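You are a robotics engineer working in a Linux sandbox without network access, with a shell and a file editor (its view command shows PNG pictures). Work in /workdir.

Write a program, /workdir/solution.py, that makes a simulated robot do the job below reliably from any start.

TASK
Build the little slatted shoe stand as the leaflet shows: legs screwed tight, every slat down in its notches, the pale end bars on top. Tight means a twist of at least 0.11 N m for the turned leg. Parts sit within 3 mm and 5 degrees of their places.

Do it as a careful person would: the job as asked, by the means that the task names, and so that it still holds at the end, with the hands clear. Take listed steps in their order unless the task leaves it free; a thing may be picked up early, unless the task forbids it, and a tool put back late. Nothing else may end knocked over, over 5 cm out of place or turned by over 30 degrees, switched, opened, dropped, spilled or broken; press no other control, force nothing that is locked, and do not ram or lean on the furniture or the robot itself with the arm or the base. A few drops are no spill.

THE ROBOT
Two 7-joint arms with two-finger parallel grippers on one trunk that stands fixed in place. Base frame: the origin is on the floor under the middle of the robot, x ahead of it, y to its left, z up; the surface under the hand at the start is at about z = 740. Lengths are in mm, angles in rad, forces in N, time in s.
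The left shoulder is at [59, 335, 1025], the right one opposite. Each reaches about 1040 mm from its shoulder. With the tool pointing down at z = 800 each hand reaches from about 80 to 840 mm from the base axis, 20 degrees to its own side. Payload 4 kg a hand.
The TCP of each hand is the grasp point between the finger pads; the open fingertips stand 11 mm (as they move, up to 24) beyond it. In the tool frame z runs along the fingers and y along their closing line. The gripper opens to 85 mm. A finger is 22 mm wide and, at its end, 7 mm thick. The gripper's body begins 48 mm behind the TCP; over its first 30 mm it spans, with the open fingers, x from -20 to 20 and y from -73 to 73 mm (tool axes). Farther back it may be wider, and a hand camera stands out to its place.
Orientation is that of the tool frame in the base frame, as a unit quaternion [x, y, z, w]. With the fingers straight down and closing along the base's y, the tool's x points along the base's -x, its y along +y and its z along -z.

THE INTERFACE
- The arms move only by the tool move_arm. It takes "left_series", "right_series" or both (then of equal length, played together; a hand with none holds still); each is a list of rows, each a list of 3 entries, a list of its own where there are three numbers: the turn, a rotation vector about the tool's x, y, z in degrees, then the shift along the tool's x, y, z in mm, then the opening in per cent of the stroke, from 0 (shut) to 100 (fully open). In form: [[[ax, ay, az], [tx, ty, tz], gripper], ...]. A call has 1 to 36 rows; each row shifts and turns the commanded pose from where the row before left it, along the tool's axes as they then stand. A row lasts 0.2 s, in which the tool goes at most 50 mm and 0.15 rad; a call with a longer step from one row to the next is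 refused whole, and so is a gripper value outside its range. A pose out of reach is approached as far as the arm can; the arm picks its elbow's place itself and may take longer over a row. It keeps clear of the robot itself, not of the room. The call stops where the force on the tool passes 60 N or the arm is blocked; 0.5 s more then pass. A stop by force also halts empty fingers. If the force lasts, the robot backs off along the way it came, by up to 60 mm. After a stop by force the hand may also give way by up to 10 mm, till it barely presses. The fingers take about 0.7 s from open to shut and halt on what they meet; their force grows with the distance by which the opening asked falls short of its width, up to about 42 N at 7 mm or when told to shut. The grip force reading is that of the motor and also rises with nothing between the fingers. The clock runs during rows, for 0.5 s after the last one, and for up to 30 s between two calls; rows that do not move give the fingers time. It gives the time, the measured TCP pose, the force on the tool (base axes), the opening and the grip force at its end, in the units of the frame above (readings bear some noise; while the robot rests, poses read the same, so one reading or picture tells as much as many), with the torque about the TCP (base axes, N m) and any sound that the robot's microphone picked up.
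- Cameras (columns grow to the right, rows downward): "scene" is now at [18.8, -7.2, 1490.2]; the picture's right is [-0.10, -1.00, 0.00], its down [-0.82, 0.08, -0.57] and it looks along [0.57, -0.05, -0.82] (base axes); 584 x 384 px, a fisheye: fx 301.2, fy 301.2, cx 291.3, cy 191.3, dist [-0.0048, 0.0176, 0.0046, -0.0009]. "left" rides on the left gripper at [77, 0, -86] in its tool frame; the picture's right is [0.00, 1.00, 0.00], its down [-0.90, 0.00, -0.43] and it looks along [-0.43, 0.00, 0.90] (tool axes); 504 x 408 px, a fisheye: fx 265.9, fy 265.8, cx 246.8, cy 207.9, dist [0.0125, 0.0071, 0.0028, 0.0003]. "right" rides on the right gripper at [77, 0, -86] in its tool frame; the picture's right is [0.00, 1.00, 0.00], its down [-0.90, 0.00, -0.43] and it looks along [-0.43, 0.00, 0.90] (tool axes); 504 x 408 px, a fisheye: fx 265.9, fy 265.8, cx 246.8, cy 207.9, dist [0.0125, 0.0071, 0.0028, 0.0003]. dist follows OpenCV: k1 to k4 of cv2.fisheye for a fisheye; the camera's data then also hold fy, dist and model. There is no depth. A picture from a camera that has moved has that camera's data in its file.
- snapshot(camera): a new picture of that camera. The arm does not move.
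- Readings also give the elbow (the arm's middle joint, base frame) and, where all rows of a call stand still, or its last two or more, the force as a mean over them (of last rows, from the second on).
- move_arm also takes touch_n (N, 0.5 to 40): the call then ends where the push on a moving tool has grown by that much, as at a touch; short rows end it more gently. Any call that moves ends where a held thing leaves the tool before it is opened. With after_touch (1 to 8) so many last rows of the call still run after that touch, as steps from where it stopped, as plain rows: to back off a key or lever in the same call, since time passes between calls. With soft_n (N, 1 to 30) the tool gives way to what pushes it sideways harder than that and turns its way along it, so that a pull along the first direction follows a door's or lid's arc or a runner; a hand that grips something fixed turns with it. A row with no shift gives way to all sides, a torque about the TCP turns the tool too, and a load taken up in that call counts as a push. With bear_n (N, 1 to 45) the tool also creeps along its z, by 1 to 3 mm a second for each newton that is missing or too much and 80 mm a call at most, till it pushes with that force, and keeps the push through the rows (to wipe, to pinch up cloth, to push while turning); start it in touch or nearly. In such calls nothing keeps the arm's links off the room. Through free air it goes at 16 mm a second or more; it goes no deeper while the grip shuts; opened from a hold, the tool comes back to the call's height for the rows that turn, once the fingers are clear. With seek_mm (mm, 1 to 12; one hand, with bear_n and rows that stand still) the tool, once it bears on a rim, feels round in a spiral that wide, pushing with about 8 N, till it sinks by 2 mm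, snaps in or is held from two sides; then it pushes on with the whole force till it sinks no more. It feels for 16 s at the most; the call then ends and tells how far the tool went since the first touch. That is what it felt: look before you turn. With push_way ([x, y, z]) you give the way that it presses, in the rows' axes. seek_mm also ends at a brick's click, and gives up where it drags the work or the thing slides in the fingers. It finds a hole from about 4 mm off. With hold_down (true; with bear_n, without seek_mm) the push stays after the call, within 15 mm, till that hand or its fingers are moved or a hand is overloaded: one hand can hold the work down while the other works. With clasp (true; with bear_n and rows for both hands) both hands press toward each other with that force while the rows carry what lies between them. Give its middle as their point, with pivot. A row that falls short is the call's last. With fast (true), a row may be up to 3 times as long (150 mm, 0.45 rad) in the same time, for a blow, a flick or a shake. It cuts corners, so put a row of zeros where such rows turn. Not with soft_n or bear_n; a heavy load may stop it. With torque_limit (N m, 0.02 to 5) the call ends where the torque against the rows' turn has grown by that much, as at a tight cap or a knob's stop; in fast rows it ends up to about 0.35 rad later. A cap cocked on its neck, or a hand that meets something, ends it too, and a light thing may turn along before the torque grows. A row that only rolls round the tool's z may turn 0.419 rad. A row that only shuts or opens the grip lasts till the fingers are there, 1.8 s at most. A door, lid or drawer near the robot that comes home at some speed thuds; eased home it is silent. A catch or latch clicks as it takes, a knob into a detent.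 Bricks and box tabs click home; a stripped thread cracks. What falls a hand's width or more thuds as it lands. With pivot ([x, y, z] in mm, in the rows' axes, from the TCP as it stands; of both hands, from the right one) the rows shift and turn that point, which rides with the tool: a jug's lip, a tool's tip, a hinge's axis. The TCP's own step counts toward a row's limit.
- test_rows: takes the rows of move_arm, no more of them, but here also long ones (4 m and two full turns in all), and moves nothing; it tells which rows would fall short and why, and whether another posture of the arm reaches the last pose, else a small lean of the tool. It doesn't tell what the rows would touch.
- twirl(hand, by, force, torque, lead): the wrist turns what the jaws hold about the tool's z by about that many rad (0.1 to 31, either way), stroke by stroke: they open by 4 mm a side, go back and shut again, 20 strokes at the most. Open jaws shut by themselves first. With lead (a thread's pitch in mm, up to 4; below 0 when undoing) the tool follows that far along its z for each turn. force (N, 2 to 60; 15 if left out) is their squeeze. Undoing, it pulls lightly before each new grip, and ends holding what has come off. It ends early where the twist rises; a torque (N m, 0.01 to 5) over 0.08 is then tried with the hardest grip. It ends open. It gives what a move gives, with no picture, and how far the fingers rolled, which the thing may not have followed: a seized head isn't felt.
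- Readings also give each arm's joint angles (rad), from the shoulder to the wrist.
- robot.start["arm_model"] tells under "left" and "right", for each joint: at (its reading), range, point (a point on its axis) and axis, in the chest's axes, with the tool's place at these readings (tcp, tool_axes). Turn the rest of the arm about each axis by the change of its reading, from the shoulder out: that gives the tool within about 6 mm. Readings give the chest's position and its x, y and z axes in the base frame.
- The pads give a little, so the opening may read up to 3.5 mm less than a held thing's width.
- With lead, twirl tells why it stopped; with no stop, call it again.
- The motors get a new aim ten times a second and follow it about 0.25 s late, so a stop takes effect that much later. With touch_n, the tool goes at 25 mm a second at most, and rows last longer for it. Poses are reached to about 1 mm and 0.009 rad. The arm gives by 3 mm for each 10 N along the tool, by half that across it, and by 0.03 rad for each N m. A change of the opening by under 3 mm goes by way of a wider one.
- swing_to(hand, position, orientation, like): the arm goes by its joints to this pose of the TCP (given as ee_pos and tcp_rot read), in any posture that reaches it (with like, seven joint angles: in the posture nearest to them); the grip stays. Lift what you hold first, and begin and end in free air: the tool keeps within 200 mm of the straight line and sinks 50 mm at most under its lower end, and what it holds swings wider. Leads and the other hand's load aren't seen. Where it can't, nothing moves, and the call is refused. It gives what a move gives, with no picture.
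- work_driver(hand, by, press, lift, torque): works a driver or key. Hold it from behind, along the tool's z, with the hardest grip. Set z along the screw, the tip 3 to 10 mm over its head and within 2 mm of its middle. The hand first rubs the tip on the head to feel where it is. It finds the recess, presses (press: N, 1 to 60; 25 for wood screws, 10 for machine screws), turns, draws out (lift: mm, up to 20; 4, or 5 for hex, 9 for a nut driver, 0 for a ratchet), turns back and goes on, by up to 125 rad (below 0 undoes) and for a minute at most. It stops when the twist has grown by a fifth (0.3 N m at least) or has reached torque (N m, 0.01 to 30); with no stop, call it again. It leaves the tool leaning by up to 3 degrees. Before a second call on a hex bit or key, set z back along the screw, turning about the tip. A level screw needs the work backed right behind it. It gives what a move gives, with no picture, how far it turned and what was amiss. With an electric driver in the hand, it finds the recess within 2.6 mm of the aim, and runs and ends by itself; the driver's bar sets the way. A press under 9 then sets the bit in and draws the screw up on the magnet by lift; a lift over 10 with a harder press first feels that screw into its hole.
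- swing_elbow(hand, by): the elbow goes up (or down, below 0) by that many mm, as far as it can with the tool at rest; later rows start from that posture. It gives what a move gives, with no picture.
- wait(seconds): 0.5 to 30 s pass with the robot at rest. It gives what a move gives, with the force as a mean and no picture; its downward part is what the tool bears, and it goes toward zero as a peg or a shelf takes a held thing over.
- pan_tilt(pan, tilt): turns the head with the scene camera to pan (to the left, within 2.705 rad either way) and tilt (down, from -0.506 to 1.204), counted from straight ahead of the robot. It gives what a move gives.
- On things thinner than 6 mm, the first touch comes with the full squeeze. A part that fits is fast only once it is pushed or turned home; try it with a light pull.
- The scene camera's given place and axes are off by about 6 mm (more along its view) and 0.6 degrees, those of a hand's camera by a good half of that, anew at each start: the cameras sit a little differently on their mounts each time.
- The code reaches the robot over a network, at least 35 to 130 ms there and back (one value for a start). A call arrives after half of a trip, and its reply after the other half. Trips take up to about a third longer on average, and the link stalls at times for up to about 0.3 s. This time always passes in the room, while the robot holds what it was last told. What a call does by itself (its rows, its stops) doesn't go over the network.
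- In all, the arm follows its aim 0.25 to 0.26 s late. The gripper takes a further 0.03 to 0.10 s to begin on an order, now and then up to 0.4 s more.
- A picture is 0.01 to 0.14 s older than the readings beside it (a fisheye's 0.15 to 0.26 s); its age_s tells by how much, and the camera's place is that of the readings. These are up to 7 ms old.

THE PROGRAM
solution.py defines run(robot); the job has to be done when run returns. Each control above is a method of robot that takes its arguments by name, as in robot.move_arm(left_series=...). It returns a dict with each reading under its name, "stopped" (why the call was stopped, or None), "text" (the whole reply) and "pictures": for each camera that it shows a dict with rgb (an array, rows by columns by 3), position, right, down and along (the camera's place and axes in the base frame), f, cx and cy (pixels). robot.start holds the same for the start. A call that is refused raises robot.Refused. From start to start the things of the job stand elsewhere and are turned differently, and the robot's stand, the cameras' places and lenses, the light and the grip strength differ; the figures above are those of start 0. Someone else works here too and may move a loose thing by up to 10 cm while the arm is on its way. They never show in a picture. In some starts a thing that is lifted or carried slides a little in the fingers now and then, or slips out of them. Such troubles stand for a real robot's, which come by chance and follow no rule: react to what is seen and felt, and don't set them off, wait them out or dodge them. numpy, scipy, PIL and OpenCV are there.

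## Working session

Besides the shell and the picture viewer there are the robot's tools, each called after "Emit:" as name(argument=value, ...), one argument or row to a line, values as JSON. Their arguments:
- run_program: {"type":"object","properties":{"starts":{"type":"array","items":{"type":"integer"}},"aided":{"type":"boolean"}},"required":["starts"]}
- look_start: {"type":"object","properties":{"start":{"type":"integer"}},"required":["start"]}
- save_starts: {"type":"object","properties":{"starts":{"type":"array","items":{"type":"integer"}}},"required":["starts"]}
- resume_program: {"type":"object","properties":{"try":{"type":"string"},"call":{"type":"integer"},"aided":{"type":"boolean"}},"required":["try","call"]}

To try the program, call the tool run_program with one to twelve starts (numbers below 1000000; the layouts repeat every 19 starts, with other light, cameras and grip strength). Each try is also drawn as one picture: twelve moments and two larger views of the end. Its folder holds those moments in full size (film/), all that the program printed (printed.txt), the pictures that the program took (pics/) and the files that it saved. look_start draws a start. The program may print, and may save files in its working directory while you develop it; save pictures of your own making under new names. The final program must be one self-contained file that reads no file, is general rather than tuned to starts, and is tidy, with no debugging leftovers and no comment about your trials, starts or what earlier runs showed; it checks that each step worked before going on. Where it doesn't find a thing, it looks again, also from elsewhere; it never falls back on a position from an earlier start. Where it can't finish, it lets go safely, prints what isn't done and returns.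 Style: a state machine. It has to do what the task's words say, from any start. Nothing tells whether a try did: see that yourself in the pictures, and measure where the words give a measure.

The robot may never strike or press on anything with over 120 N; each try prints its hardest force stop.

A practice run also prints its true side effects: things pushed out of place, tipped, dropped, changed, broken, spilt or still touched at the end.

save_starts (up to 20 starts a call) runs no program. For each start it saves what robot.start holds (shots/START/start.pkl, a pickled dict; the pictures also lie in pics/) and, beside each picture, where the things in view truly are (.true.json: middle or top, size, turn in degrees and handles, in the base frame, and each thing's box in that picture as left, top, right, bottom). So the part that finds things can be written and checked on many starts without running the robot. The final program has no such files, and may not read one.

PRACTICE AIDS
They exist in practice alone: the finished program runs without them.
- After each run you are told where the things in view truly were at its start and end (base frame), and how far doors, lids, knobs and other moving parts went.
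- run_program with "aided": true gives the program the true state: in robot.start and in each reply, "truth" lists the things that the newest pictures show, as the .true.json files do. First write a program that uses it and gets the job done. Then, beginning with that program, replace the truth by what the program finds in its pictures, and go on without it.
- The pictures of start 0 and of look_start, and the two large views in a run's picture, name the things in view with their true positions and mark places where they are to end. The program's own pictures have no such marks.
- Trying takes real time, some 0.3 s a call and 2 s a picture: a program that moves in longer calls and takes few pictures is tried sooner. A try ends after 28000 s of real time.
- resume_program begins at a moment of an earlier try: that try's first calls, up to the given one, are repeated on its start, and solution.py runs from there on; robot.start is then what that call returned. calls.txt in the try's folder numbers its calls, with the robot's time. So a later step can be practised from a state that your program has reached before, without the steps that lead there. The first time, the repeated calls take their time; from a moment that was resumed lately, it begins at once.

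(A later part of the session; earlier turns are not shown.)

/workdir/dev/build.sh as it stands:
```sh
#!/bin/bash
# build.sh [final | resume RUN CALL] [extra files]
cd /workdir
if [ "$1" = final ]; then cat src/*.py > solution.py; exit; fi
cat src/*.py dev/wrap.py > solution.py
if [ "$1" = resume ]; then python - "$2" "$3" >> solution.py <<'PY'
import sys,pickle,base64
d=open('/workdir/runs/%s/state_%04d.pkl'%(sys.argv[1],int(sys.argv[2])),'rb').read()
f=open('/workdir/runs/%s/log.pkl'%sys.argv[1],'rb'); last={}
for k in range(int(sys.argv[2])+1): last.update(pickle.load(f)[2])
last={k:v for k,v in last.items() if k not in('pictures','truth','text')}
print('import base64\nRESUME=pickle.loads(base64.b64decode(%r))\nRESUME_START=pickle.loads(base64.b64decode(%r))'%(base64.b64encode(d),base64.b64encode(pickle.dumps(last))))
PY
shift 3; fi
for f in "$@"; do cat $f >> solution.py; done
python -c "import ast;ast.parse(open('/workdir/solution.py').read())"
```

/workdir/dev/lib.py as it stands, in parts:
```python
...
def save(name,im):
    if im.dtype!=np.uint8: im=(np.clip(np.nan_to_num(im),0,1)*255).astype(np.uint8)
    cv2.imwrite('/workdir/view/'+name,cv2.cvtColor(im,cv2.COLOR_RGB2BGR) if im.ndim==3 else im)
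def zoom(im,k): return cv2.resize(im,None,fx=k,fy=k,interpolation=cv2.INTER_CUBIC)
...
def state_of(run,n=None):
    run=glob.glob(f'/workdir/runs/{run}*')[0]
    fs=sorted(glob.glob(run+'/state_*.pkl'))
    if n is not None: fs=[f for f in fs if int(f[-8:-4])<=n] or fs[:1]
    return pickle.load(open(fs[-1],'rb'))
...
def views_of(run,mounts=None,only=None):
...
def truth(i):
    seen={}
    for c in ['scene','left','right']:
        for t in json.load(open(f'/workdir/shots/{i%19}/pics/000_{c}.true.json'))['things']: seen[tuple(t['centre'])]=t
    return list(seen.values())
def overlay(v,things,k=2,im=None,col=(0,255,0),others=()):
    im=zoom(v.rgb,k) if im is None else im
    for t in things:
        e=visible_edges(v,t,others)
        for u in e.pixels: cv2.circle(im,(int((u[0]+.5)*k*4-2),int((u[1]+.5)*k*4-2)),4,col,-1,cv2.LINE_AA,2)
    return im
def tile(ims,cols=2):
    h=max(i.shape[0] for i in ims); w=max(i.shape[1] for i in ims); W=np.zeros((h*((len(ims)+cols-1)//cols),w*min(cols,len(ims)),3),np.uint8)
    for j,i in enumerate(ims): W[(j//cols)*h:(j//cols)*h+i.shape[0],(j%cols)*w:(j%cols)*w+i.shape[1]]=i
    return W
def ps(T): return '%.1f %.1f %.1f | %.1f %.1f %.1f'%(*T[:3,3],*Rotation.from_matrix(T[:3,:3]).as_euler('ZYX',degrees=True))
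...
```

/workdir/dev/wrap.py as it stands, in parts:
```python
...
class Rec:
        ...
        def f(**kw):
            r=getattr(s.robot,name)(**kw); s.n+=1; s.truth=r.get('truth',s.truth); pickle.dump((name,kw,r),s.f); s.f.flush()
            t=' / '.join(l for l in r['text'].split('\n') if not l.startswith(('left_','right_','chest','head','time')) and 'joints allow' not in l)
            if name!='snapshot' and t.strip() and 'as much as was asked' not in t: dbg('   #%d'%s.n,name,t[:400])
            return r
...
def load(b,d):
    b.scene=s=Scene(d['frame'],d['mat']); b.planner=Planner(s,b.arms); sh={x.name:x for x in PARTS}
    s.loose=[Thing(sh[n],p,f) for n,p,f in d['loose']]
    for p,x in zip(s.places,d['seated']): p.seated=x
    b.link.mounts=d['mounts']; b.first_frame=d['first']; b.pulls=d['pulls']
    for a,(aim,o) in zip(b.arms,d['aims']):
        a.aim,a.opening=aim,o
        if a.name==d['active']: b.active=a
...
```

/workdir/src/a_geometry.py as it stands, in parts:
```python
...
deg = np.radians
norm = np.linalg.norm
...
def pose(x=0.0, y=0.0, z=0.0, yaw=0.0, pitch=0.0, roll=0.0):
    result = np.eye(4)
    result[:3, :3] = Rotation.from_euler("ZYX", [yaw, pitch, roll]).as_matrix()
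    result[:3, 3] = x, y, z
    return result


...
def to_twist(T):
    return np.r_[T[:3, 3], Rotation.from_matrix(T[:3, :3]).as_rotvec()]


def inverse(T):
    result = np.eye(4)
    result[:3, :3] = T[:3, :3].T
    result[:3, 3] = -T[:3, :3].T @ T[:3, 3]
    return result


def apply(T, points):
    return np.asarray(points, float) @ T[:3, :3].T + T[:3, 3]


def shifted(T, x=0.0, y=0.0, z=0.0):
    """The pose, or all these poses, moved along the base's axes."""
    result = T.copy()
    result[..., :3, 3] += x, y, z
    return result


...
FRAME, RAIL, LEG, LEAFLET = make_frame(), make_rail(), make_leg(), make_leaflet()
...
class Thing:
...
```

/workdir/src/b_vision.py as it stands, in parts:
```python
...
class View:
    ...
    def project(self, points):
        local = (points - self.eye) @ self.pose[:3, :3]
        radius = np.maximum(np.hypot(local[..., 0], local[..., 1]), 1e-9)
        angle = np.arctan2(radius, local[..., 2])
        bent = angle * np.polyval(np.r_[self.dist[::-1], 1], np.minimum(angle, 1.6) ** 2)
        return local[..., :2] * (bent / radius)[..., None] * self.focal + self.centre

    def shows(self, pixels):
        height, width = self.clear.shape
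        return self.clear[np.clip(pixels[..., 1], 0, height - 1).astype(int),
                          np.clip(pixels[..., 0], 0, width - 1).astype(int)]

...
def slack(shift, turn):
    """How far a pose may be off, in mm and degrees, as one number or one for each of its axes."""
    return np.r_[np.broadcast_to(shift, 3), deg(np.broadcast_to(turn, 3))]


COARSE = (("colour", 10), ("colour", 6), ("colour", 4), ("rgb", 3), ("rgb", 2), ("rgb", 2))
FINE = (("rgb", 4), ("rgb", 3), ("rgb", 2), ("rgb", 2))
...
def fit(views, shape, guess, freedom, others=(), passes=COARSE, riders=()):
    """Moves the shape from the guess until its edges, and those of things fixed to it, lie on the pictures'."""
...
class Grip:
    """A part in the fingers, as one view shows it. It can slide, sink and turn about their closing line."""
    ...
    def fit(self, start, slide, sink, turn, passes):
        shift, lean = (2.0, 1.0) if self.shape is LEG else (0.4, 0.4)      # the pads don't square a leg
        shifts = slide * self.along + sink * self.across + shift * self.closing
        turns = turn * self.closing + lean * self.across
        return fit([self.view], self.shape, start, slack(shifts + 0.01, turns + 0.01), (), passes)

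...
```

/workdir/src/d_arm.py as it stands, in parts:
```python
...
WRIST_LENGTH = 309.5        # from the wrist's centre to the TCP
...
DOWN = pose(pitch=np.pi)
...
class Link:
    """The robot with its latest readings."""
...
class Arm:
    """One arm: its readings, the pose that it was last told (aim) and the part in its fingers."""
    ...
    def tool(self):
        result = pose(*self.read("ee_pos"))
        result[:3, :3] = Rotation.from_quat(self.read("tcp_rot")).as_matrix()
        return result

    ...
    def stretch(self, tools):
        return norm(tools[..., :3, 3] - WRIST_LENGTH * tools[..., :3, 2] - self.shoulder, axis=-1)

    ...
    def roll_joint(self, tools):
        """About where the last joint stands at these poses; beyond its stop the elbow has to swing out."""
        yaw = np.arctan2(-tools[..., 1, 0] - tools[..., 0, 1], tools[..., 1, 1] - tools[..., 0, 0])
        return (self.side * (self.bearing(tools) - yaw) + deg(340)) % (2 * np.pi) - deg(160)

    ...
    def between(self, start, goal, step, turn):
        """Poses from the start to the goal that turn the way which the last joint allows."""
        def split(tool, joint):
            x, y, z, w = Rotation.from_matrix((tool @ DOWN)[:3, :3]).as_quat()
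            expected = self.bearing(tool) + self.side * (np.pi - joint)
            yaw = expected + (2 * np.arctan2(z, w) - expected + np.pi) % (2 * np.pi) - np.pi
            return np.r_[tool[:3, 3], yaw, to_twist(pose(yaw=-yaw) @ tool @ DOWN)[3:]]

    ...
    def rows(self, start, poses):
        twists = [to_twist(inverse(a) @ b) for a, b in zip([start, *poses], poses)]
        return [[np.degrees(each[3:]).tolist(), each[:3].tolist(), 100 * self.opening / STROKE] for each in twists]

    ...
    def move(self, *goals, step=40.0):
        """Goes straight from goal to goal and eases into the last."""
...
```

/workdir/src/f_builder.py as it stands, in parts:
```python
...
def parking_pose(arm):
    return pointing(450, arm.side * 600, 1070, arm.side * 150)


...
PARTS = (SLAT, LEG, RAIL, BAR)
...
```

```bash
cd /workdir/dev; cat > t17.py <<'E'
from lib import *
run='010_start1'; d=state_of(run,215); V,log=views_of(run,d['mounts'],[223,237,251,273])
ims=[]
for k,(x,y,z,p,r) in {223:(-2,-1.6,-121.5,.4,-1),237:(1.4,-1,-121.5,-1.2,-.8),251:(1.8,-.6,-128.4,-1.2,-.4),273:(1.8,-.6,-128.4,-1.2,-.4)}.items():
    v=V[k]; T=v.tool@DOWN@pose(x,y,z,0,deg(p),deg(r)); ims.append(overlay(v,[Thing(LEG,T)],3)[400:1070,580:900])
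    for z0 in (-121.5,-125,-128.5):
      for p0 in (0,-4):
        g=fit([v],LEG,v.tool@DOWN@pose(0,0,z0+110)@pose(pitch=deg(p0))@pose(z=-110),slack((4,2,5),(1,3,.01)),(),COARSE); print(k,z0,p0,ps(DOWN@inverse(v.tool)@g.pose),'%.2f'%g.score)
save('m.png',tile(ims,4))
E
OMP_NUM_THREADS=1 python t17.py
```

```text
223 -121.5 0 -2.1 -1.6 -121.3 | -0.0 0.4 -1.0 0.76
223 -121.5 -4 -1.6 -1.7 -122.8 | -0.0 0.1 -1.0 0.83
223 -125 0 -1.6 -1.7 -123.0 | -0.0 0.2 -1.0 0.84
223 -125 -4 -0.5 -1.7 -126.7 | -0.0 -0.3 -1.0 0.91
223 -128.5 0 -0.6 -1.7 -126.9 | 0.0 -0.3 -1.0 0.91
223 -128.5 -4 -0.5 -1.7 -126.8 | -0.0 -0.3 -1.0 0.92
237 -121.5 0 1.5 -0.9 -121.1 | 0.0 -1.5 -0.8 0.76
237 -121.5 -4 1.9 -0.9 -122.1 | -0.0 -1.7 -0.8 0.83
237 -125 0 1.8 -0.9 -122.3 | 0.0 -1.7 -0.8 0.83
237 -125 -4 3.2 -0.9 -126.7 | -0.0 -2.1 -0.8 0.90
237 -128.5 0 3.1 -0.9 -126.8 | 0.0 -2.0 -0.8 0.90
237 -128.5 -4 3.2 -0.9 -126.8 | -0.0 -2.0 -0.7 0.90
251 -121.5 0 4.1 0.2 -121.2 | 0.0 -3.0 -0.1 0.84
251 -121.5 -4 4.1 0.2 -121.1 | -0.0 -3.1 -0.1 0.85
251 -125 0 4.1 0.1 -121.5 | 0.0 -2.9 -0.1 0.86
251 -125 -4 5.6 0.1 -126.3 | -0.0 -3.6 -0.1 0.83
251 -128.5 0 5.5 0.1 -126.5 | 0.0 -3.5 -0.1 0.82
251 -128.5 -4 5.6 0.1 -126.4 | -0.0 -3.5 -0.1 0.82
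273 -121.5 0 2.5 0.7 -121.1 | 0.0 -1.0 -0.3 0.53
273 -121.5 -4 5.6 0.9 -126.5 | -0.0 -3.5 -0.0 0.74
273 -125 0 4.9 0.9 -127.7 | 0.0 -2.7 -0.0 0.64
273 -125 -4 5.6 0.9 -126.6 | -0.0 -3.5 -0.0 0.74
273 -128.5 0 4.7 0.6 -129.3 | 0.0 -1.7 -0.3 0.58
273 -128.5 -4 5.6 0.9 -126.7 | -0.0 -3.4 -0.0 0.87
```

View /workdir/view/m.png

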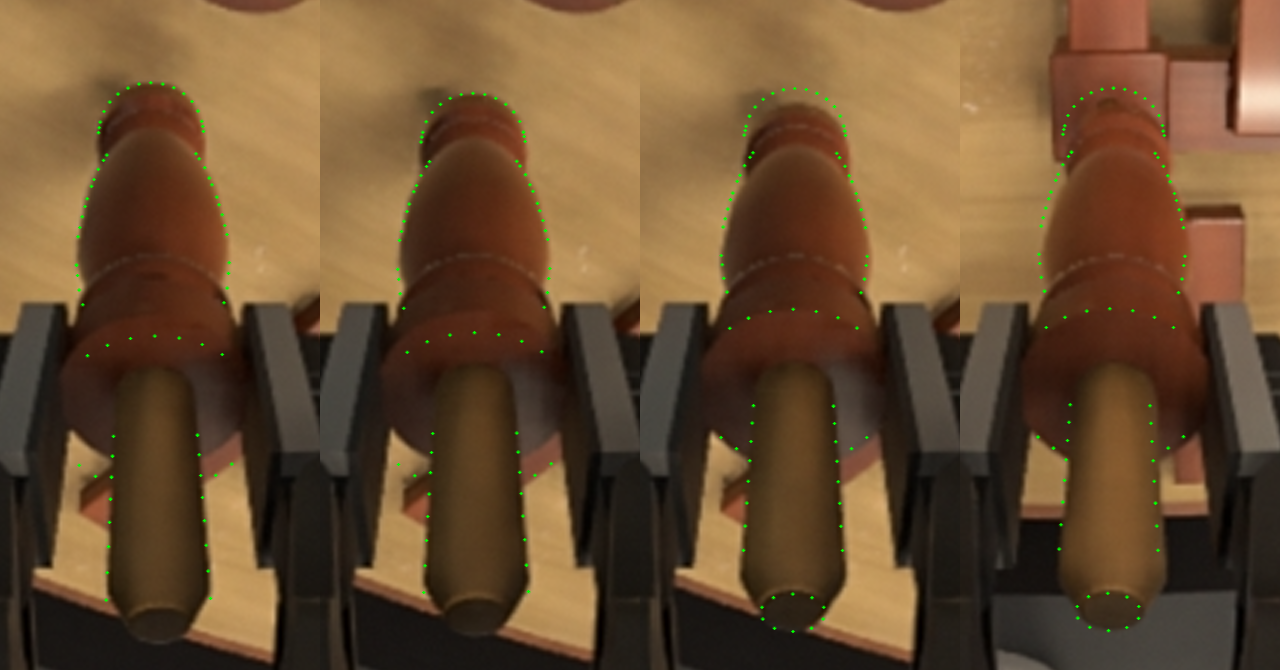

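```bash
cd /workdir/dev; cat > t18.py <<'E'
from lib import *
for i in range(19):
    for t in truth(i):
        if t['tilt']>4 or t['centre'][0]<290 or abs(t['centre'][1])>520: print(i,t['name'][-4:],t['centre'],t['yaw'],t['tilt'],t['foot_top_z'])
F,m=pickle.load(open('cal15.pkl','rb')); M,L=pickle.load(open('sc15.pkl','rb')); print(ps(M))
V,log=views_of('006_start15',m); V=[v for v in V.values() if v.tool is not None]
p=np.array([237,62,755.]); V.sort(key=lambda v:norm(v.eye-p)+1e4*(not v.shows(v.project(p))))
ims=[]
for v in V[:4]:
    u=(v.project(p)*3).astype(int); im=np.pad(zoom(v.rgb,3),((250,250),(300,300),(0,0))); ims.append(im[u[1]:u[1]+500,u[0]:u[0]+600])
save('m.png',tile(ims))
E
OMP_NUM_THREADS=1 python t18.py
```

```text
0 slat [478.0, 466.0, 753.0] -89.0 90 [740.0, 766.0]
1 slat [263.0, 504.0, 756.0] -4.0 0 [749.0, 763.0]
1 slat [473.0, 599.0, 747.0] -113.0 0 [740.0, 754.0]
2 rail [524.0, -538.0, 759.0] -10.0 11 [740.0, 778.0]
3  bar [520.0, -530.0, 746.0] -11.0 0 [740.0, 753.0]
5 slat [392.0, 461.0, 751.0] -90.0 24 [739.0, 763.0]
7 slat [583.0, 537.0, 756.0] -78.0 0 [749.0, 763.0]
8 rail [550.0, -552.0, 758.0] 15.0 7 [740.0, 775.0]
9 rail [476.0, -494.0, 759.0] 158.0 6 [740.0, 778.0]
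11 rail [495.0, -564.0, 757.0] -164.0 6 [740.0, 774.0]
11 slat [304.0, 408.0, 754.0] 112.0 12 [740.0, 769.0]
12 rail [518.0, -407.0, 756.0] -174.0 9 [740.0, 772.0]
12  leg [545.0, 617.0, 819.0] -25.0 0 [740.0, 899.0]
13 rail [529.0, -400.0, 757.0] 9.0 9 [740.0, 775.0]
13 slat [372.0, 536.0, 756.0] -30.0 0 [749.0, 763.0]
13 slat [513.0, 522.0, 756.0] 96.0 0 [749.0, 763.0]
14 slat [487.0, -525.0, 756.0] 90.0 0 [749.0, 763.0]
15 slat [502.0, 506.0, 755.0] -179.0 7 [740.0, 770.0]
15 slat [326.0, 533.0, 747.0] -96.0 0 [740.0, 754.0]
15 slat [237.0, 62.0, 752.0] 180.0 31 [739.0, 765.0]
16 rail [598.0, -559.0, 757.0] 164.0 6 [740.0, 774.0]
16 slat [492.0, 417.0, 753.0] -72.0 11 [740.0, 766.0]
17 rail [622.0, -438.0, 759.0] -175.0 16 [740.0, 777.0]
18 rail [551.0, -493.0, 757.0] -3.0 17 [740.0, 775.0]
525.1 32.8 749.0 | 89.9 0.0 0.0
```

View /workdir/view/m.png

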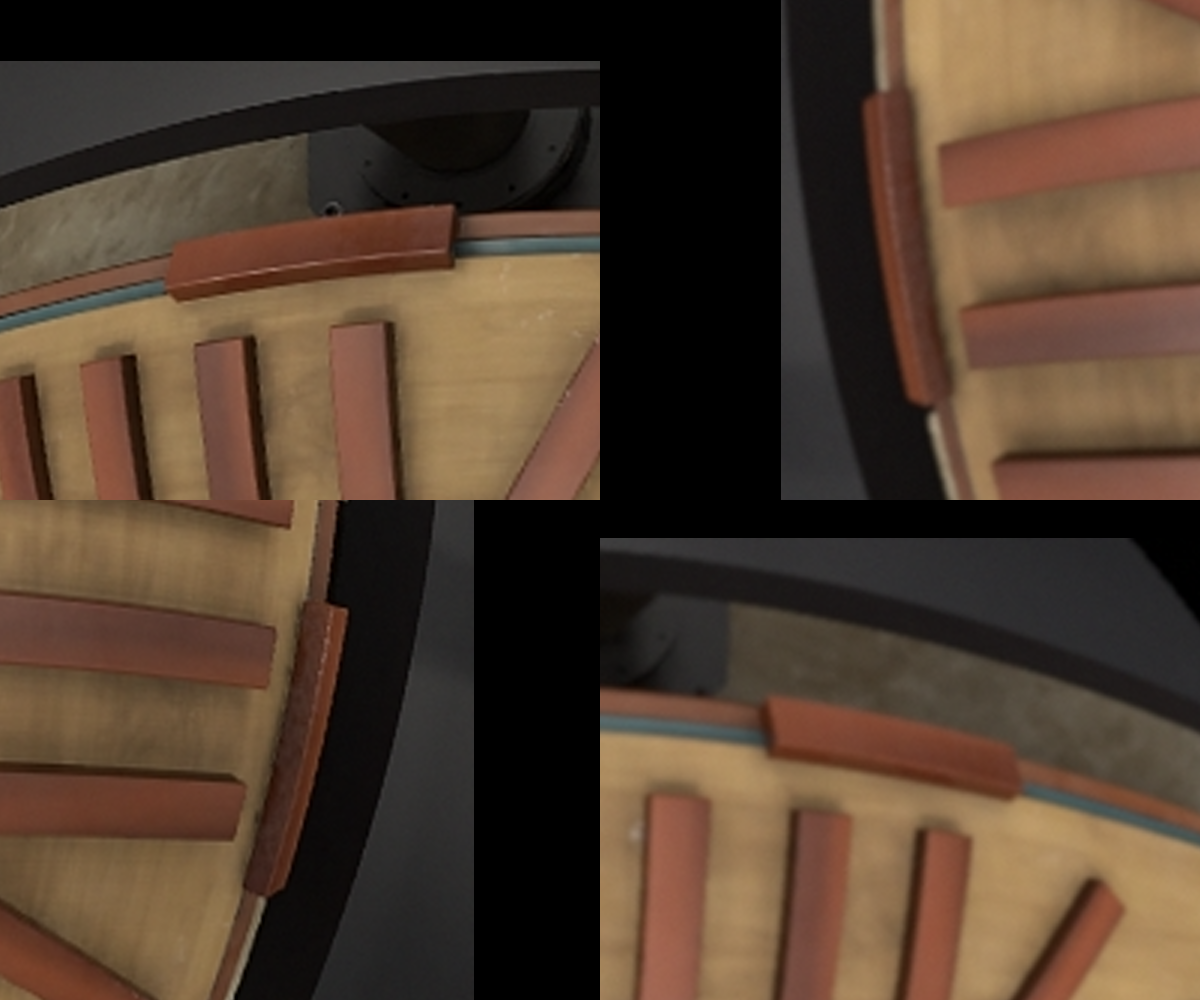

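```bash
cd /workdir; cat > dev/x2.py <<'E'

def run(robot):
    link=Link(robot); arms=[Arm(link,'right'),Arm(link,'left')]
    for arm in arms:
        high = shifted(arm.aim, z=max(1050 - arm.aim[2, 3], 0))
        arm.move(high, *arm.between(high, parking_pose(arm), 40.0, 0.135))
    for arm in arms:
      for (x,y) in ((237,62),(237,arm.side*180),(300,0)):
        for yaw in (90,-90):
          out=[]
          for roll in (0,10,20,30,40):
            g=pose(x,y,752,pitch=-deg(roll))@pose(yaw=deg(yaw))@DOWN@pose(z=-24)
            if not -150<np.degrees(arm.roll_joint(g))<190: continue
            ps_=[*arm.between(arm.aim,shifted(g,z=200),60,0.25),shifted(g,z=70),g]
            r=robot.test_rows(**{arm.name+'_series':arm.rows(arm.aim,ps_)})
            t=' '.join(l for l in r['text'].split('\n') if not l.startswith(('left_','right_','chest','head','time')) and 'joints allow' not in l)
            w=apply(g,(0,0,-WRIST_LENGTH))
            print(arm.name,x,y,yaw,roll,'w',w.round(),'st %.0f'%arm.stretch(g),'n',len(ps_),t[:110])
E
dev/build.sh dev/x2.py
```

```text
(no output)
```

Emit:
run_program(
  starts=[15],
)

```text
start 15: the program ran to its end; ended at 16 s after 49 calls; force stops 0; side effects: none; picture: runs/011_start15/film.png
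truly, at the start (base frame, mm): notched rail middle [441.0, -319.0, 760.0], turned 0.0 degrees; pale end bar middle [521.0, -192.0, 755.0], turned 0.0 degrees; notched rail middle [451.0, -473.0, 757.0], turned -158.0 degrees; pale end bar middle [535.0, -243.0, 755.0], turned 2.0 degrees; slat middle [502.0, 506.0, 755.0], turned -179.0 degrees; slat middle [326.0, 533.0, 747.0], turned -96.0 degrees; slat middle [352.0, 325.0, 756.0], turned -157.0 degrees; slat middle [237.0, 62.0, 752.0], turned 180.0 degrees; slat middle [342.0, 168.0, 756.0], turned 60.0 degrees; slat middle [338.0, 88.0, 756.0], turned -90.0 degrees; slat middle [338.0, 22.0, 756.0], turned -90.0 degrees; slat middle [338.0, -44.0, 756.0], turned -90.0 degrees; slat middle [338.0, -110.0, 756.0], turned -90.0 degrees; slat middle [338.0, -176.0, 756.0], turned -90.0 degrees; slat middle [298.0, -252.0, 756.0], turned -76.0 degrees; turned leg middle [579.0, 443.0, 828.0], turned -79.0 degrees
truly, at the end (base frame, mm): notched rail middle [441.0, -319.0, 760.0], turned 0.0 degrees; pale end bar middle [521.0, -192.0, 755.0], turned 0.0 degrees; notched rail middle [451.0, -473.0, 757.0], turned -158.0 degrees; pale end bar middle [535.0, -243.0, 755.0], turned 2.0 degrees; slat middle [502.0, 506.0, 755.0], turned -179.0 degrees; slat middle [326.0, 533.0, 747.0], turned -96.0 degrees; slat middle [352.0, 325.0, 756.0], turned -157.0 degrees; slat middle [237.0, 62.0, 752.0], turned 180.0 degrees; slat middle [342.0, 168.0, 756.0], turned 60.0 degrees; slat middle [338.0, 88.0, 756.0], turned -90.0 degrees; slat middle [338.0, 22.0, 756.0], turned -90.0 degrees; slat middle [338.0, -44.0, 756.0], turned -90.0 degrees; slat middle [338.0, -110.0, 756.0], turned -90.0 degrees; slat middle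 [338.0, -176.0, 756.0], turned -90.0 degrees; slat middle [298.0, -252.0, 756.0], turned -76.0 degrees; turned leg middle [579.0, 443.0, 828.0], turned -79.0 degrees
st 385 n 13 every row is in reach
right 300 0 -90 20 w [ 186.    0. 1065.] st 360 n 13 every row is in reach
right 300 0 -90 30 w [ 133.    0. 1041.] st 343 n 13 every row is in reach
right 300 0 -90 40 w [  86.    0. 1007.] st 337 n 13 every row is in reach
left 237 62 90 0 w [ 237.   62. 1086.] st 332 n 12 every row is in reach
left 237 62 90 10 w [ 179.   62. 1080.] st 303 n 12 every row is in reach
left 237 62 90 20 w [ 123.   62. 1065.] st 283 n 12 every row is in reach
left 237 62 90 30 w [  70.   62. 1041.] st 273 n 12 every row is in reach
left 237 62 90 40 w [  23.   62. 1007.] st 275 n 12 every row is in reach
left 237 62 -90 20 w [ 123.   62. 1065.] st 283 n 21 every row is in reach
left 237 62 -90 30 w [  70.   62. 1041.] st 273 n 21 every row is in reach
left 237 62 -90 40 w [  23.   62. 1007.] st 275 n 22 every row is in reach
left 237 180 90 0 w [ 237.  180. 1086.] st 245 n 11 every row is in reach
left 237 180 90 10 w [ 179.  180. 1080.] st 205 n 11 left hand would fall short: row 10, 11 (row 10: joint 4 at its end (1 is at the shoulder); short by 10.0 mm an
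left 237 180 90 20 w [ 123.  180. 1065.] st 173 n 11 left hand would fall short: row 10, 11 (row 10: joint 4 at its end (1 is at the shoulder); short by 61.0 mm an
left 237 180 90 30 w [  70.  180. 1041.] st 155 n 11 left hand would fall short: row 10, 11 (row 10: joint 4 at its end (1 is at the shoulder); short by 96.0 mm an
left 237 180 90 40 w [  23.  180. 1007.] st 159 n 11 left hand would fall short: row 10, 11 (row 10: joint 4 at its end (1 is at the shoulder); short by 127.0 mm a
left 237 180 -90 0 w [ 237.  180. 1086.] st 245 n 11 every row is in reach
left 237 180 -90 30 w [  70.  180. 1041.] st 155 n 21 left hand would fall short: row 20, 21 (row 20: joint 4 at its end (1 is at the shoulder); short by 93.0 mm an
left 237 180 -90 40 w [  23.  180. 1007.] st 159 n 22 left hand would fall short: row 21, 22 (row 21: joint 4 at its end (1 is at the shoulder); short by 121.0 mm a
left 300 0 90 0 w [ 300.   -0. 1086.] st 418 n 13 every row is in reach
left 300 0 90 10 w [ 242.   -0. 1080.] st 386 n 13 every row is in reach
left 300 0 90 20 w [ 186.   -0. 1065.] st 360 n 13 every row is in reach
left 300 0 90 30 w [ 133.   -0. 1041.] st 343 n 13 every row is in reach
left 300 0 90 40 w [  86.   -0. 1007.] st 336 n 13 every row is in reach
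left 300 0 -90 30 w [ 133.    0. 1041.] st 343 n 21 every row is in reach
left 300 0 -90 40 w [  86.    0. 1007.] st 336 n 22 every row is in reach
```

```bash
cd /workdir/dev; cat > t19.py <<'E'
from lib import *
F,m=pickle.load(open('cal15.pkl','rb'))
V,log=views_of('006_start15',m); V=list(V.values())
p=np.array([130,62,850.]); W=[v for v in V if v.shows(v.project(p))]
print([v.eye.round() for v in W])
ims=[]
for v in W[:1]+W[1::2][:3]:
    im=zoom((255*(v.rgb/255.)**0.6).astype(np.uint8),1.4).copy()
    for (x,z),c in {(100,760):(255,0,0),(100,850):(0,255,0),(150,760):(255,255,0),(150,850):(0,255,255)}.items():
        for u in v.project(np.array([(x,y,z) for y in range(-300,301,20)],float)): cv2.circle(im,tuple(((u+.5)*1.4).astype(int)),1,c,-1)
    ims.append(im)
save('m.png',tile(ims))
E
OMP_NUM_THREADS=1 python t19.py
```

```text
[array([  20.,    0., 1491.])]
```

View /workdir/view/m.png

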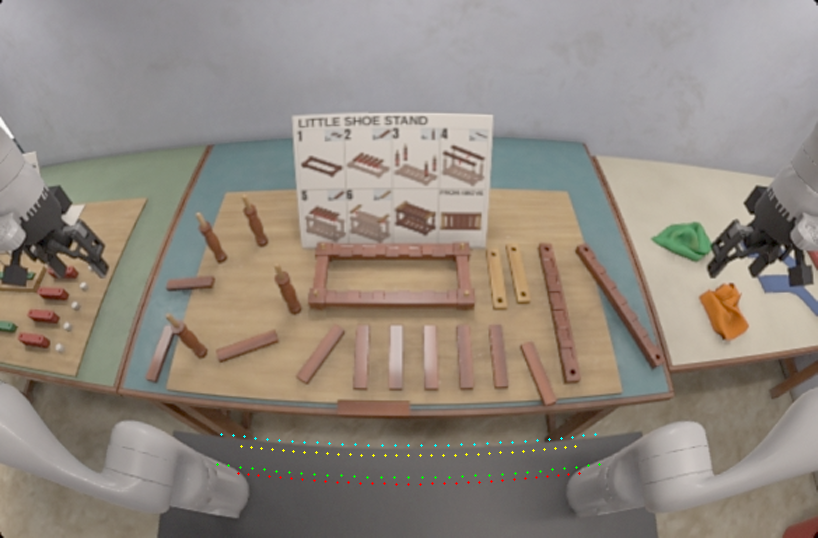

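```bash
cd /workdir/dev; cat > t19.py <<'E'
from lib import *
d=state_of('010_start9',60)
V,log=views_of('010_start9',d['mounts']); V=list(V.values())
p=np.array([150,0,880.]); W=[v for v in V if v.shows(v.project(p)) and v.tool is not None]
W.sort(key=lambda v:v.eye[2]); W=[W[0],W[len(W)//3],W[-1]]+[V[0]]
print([v.eye.round() for v in W])
ims=[]
for v in W:
    im=zoom((255*(v.rgb/255.)**0.5).astype(np.uint8),1.3).copy()
    for (x,z),c in {(150,897):(255,0,0),(150,800):(0,255,0),(170,830):(255,255,0),(130,897):(0,255,255)}.items():
        for u in v.project(np.array([(x,y,z) for y in range(-400,401,20)],float)): cv2.circle(im,tuple(((u+.5)*1.3).astype(int)),1,c,-1)
    ims.append(im)
save('m.png',tile(ims))
E
OMP_NUM_THREADS=1 python t19.py
```

```text
Traceback (most recent call last):
  File "/workdir/dev/t19.py", line 5, in <module>
    W.sort(key=lambda v:v.eye[2]); W=[W[0],W[len(W)//3],W[-1]]+[V[0]]
                                      ~^^^
IndexError: list index out of range
```

View /workdir/view/m.png

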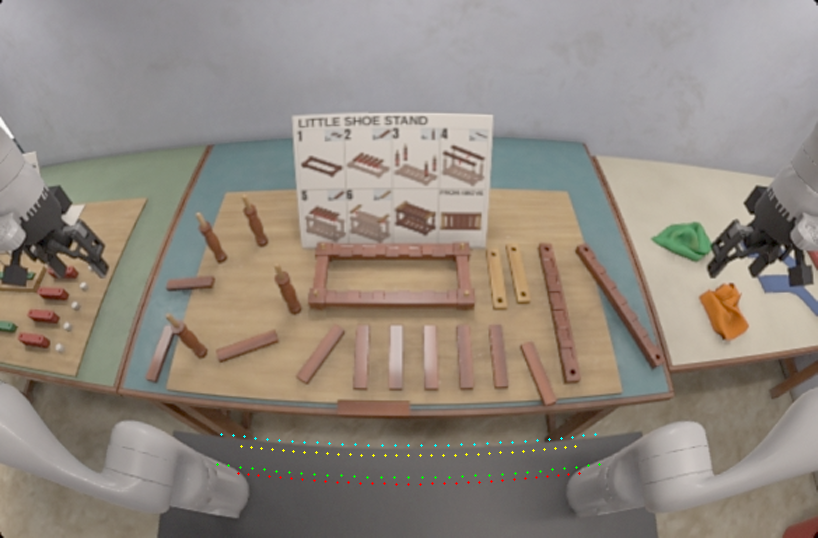

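```bash
cd /workdir/dev; sed -i 's/^p=np.array.*/p=np.array([150,0,880.]); W=[v for v in V if v.tool is not None and v.shows(v.project(np.array([(150,y,860.) for y in range(-300,301,50)]))).sum()>=2]/; s/^W.sort.*/W.sort(key=lambda v:v.eye[2]); print(len(W)); W=[W[0],W[len(W)\/\/3],W[2*len(W)\/\/3],W[-1]]/' t19.py; OMP_NUM_THREADS=1 python t19.py
```

```text
20
[array([ 485.,   60., 1069.]), array([ 417.,  415., 1089.]), array([ 420., -444., 1090.]), array([ 576.,   64., 1100.])]
```

View /workdir/view/m.png

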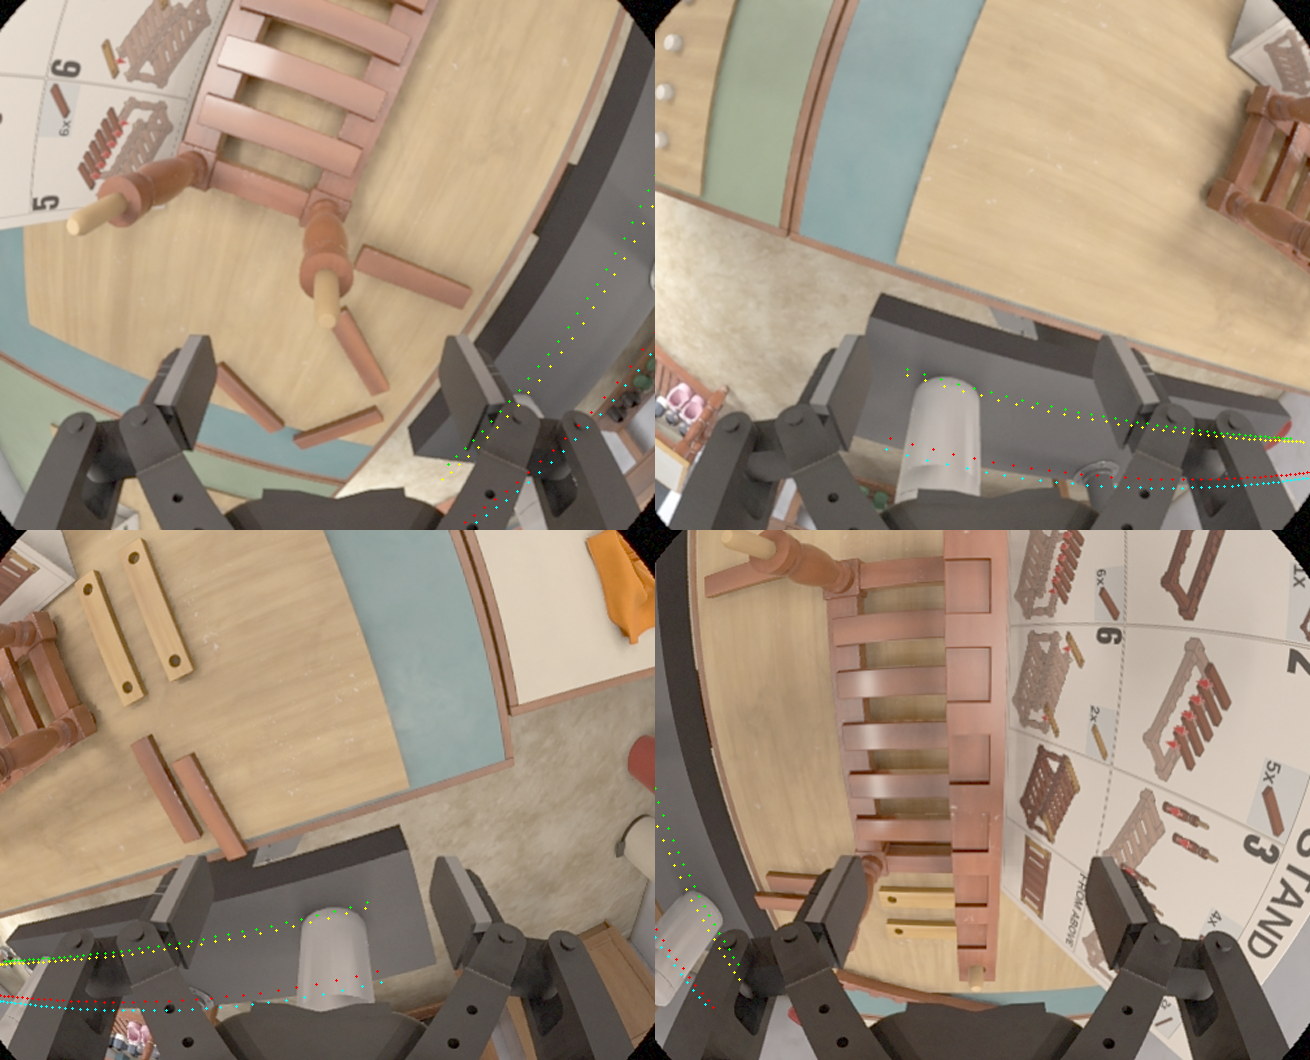

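```bash
cd /workdir/dev; cat > t20.py <<'E'
from lib import *
import re
sh={x.name:x for x in PARTS}
for run in sys.argv[1:]:
    rows=[]
    for l in open(glob.glob(f'/workdir/runs/{run}*')[0]+'/debug.txt'):
        m=re.match(r'== .* look \w+ (.*?) ->',l)
        if m: s=sh[m.group(1)]
        m=re.match(r'\s+#(\d+) as_before (\S+) (\S+) (\S+) (\S+) \| (\S+) (\S+) (\S+)',l)
        if m: a=list(map(float,m.groups()[2:])); rows.append((int(m.group(1)),s,DOWN@pose(*a[:3],*deg(a[3:]))))
    V,log=views_of(run,state_of(run,60)['mounts'],[r[0] for r in rows]); out={}
    for k,s,H in rows:
        g=Grip(V[k],Thing(s,H)); f=g.fit(g.guess,*((1,2,1.5) if s is LEG else (2,0.5,1)),FINE); d=to_twist(inverse(g.guess)@f.pose)
        out.setdefault(s.name,[]).append('%d:%.0f(%.1f,%.1f,%.1f)'%(k,f.score*100,d[0],d[2],np.degrees(d[4])))
    for n,o in out.items(): print(run,n,' '.join(o))
E
OMP_NUM_THREADS=1 python t20.py 010_start1 010_start6
```

```text
010_start1 slat 59:90(-0.2,0.1,0.2) 103:90(0.0,-0.1,0.2) 120:85(-0.1,-0.3,0.4) 125:91(-0.3,-0.1,0.4) 142:89(0.2,-0.5,0.5) 147:87(0.0,-0.4,0.1) 164:88(0.4,-0.5,0.9)
010_start1 leg 182:90(-0.3,-0.7,0.3) 187:91(-0.2,-0.9,0.3) 206:76(-0.6,0.2,-0.1) 225:75(-0.0,0.3,-0.0) 230:80(2.6,-0.0,-1.5) 235:75(3.3,-0.0,-2.0) 239:80(0.3,-0.1,-0.6) 244:72(1.1,-0.1,-1.1) 249:75(2.6,-0.1,-1.8) 321:76(0.3,0.3,-0.2) 340:88(-0.2,0.8,-0.4)
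010_start1 rail 360:88(0.9,0.0,0.3) 377:82(0.4,-1.3,-1.2)
010_start6 slat 59:89(0.5,0.3,0.2) 76:85(0.1,0.1,0.1) 118:82(0.4,0.1,-0.2) 123:85(0.2,-0.0,-0.5) 140:91(-0.3,0.1,-0.2) 145:88(-0.5,0.1,-0.2) 162:84(0.9,0.0,-0.3) 317:75(0.4,0.1,0.1) 334:80(0.8,-0.0,-0.6) 351:76(-0.2,0.0,0.3) 356:79(0.0,-0.1,0.4) 374:92(-0.5,0.1,0.1) 391:81(-0.2,0.1,0.2) 408:86(0.5,-0.2,0.3) 413:85(0.5,-0.3,0.4) 418:88(0.7,-0.1,0.6)
010_start6 leg 180:92(-0.6,0.4,-0.0) 214:86(0.1,0.4,-0.3) 234:85(0.1,0.5,0.0) 253:83(-0.5,0.5,0.0) 258:89(0.8,0.3,-0.6) 263:90(0.8,0.4,-0.6)
010_start6 rail 283:94(-0.0,-0.0,0.2) 300:89(0.4,-0.1,-0.2)
010_start6 end bar 436:95(0.5,0.3,0.2)
```

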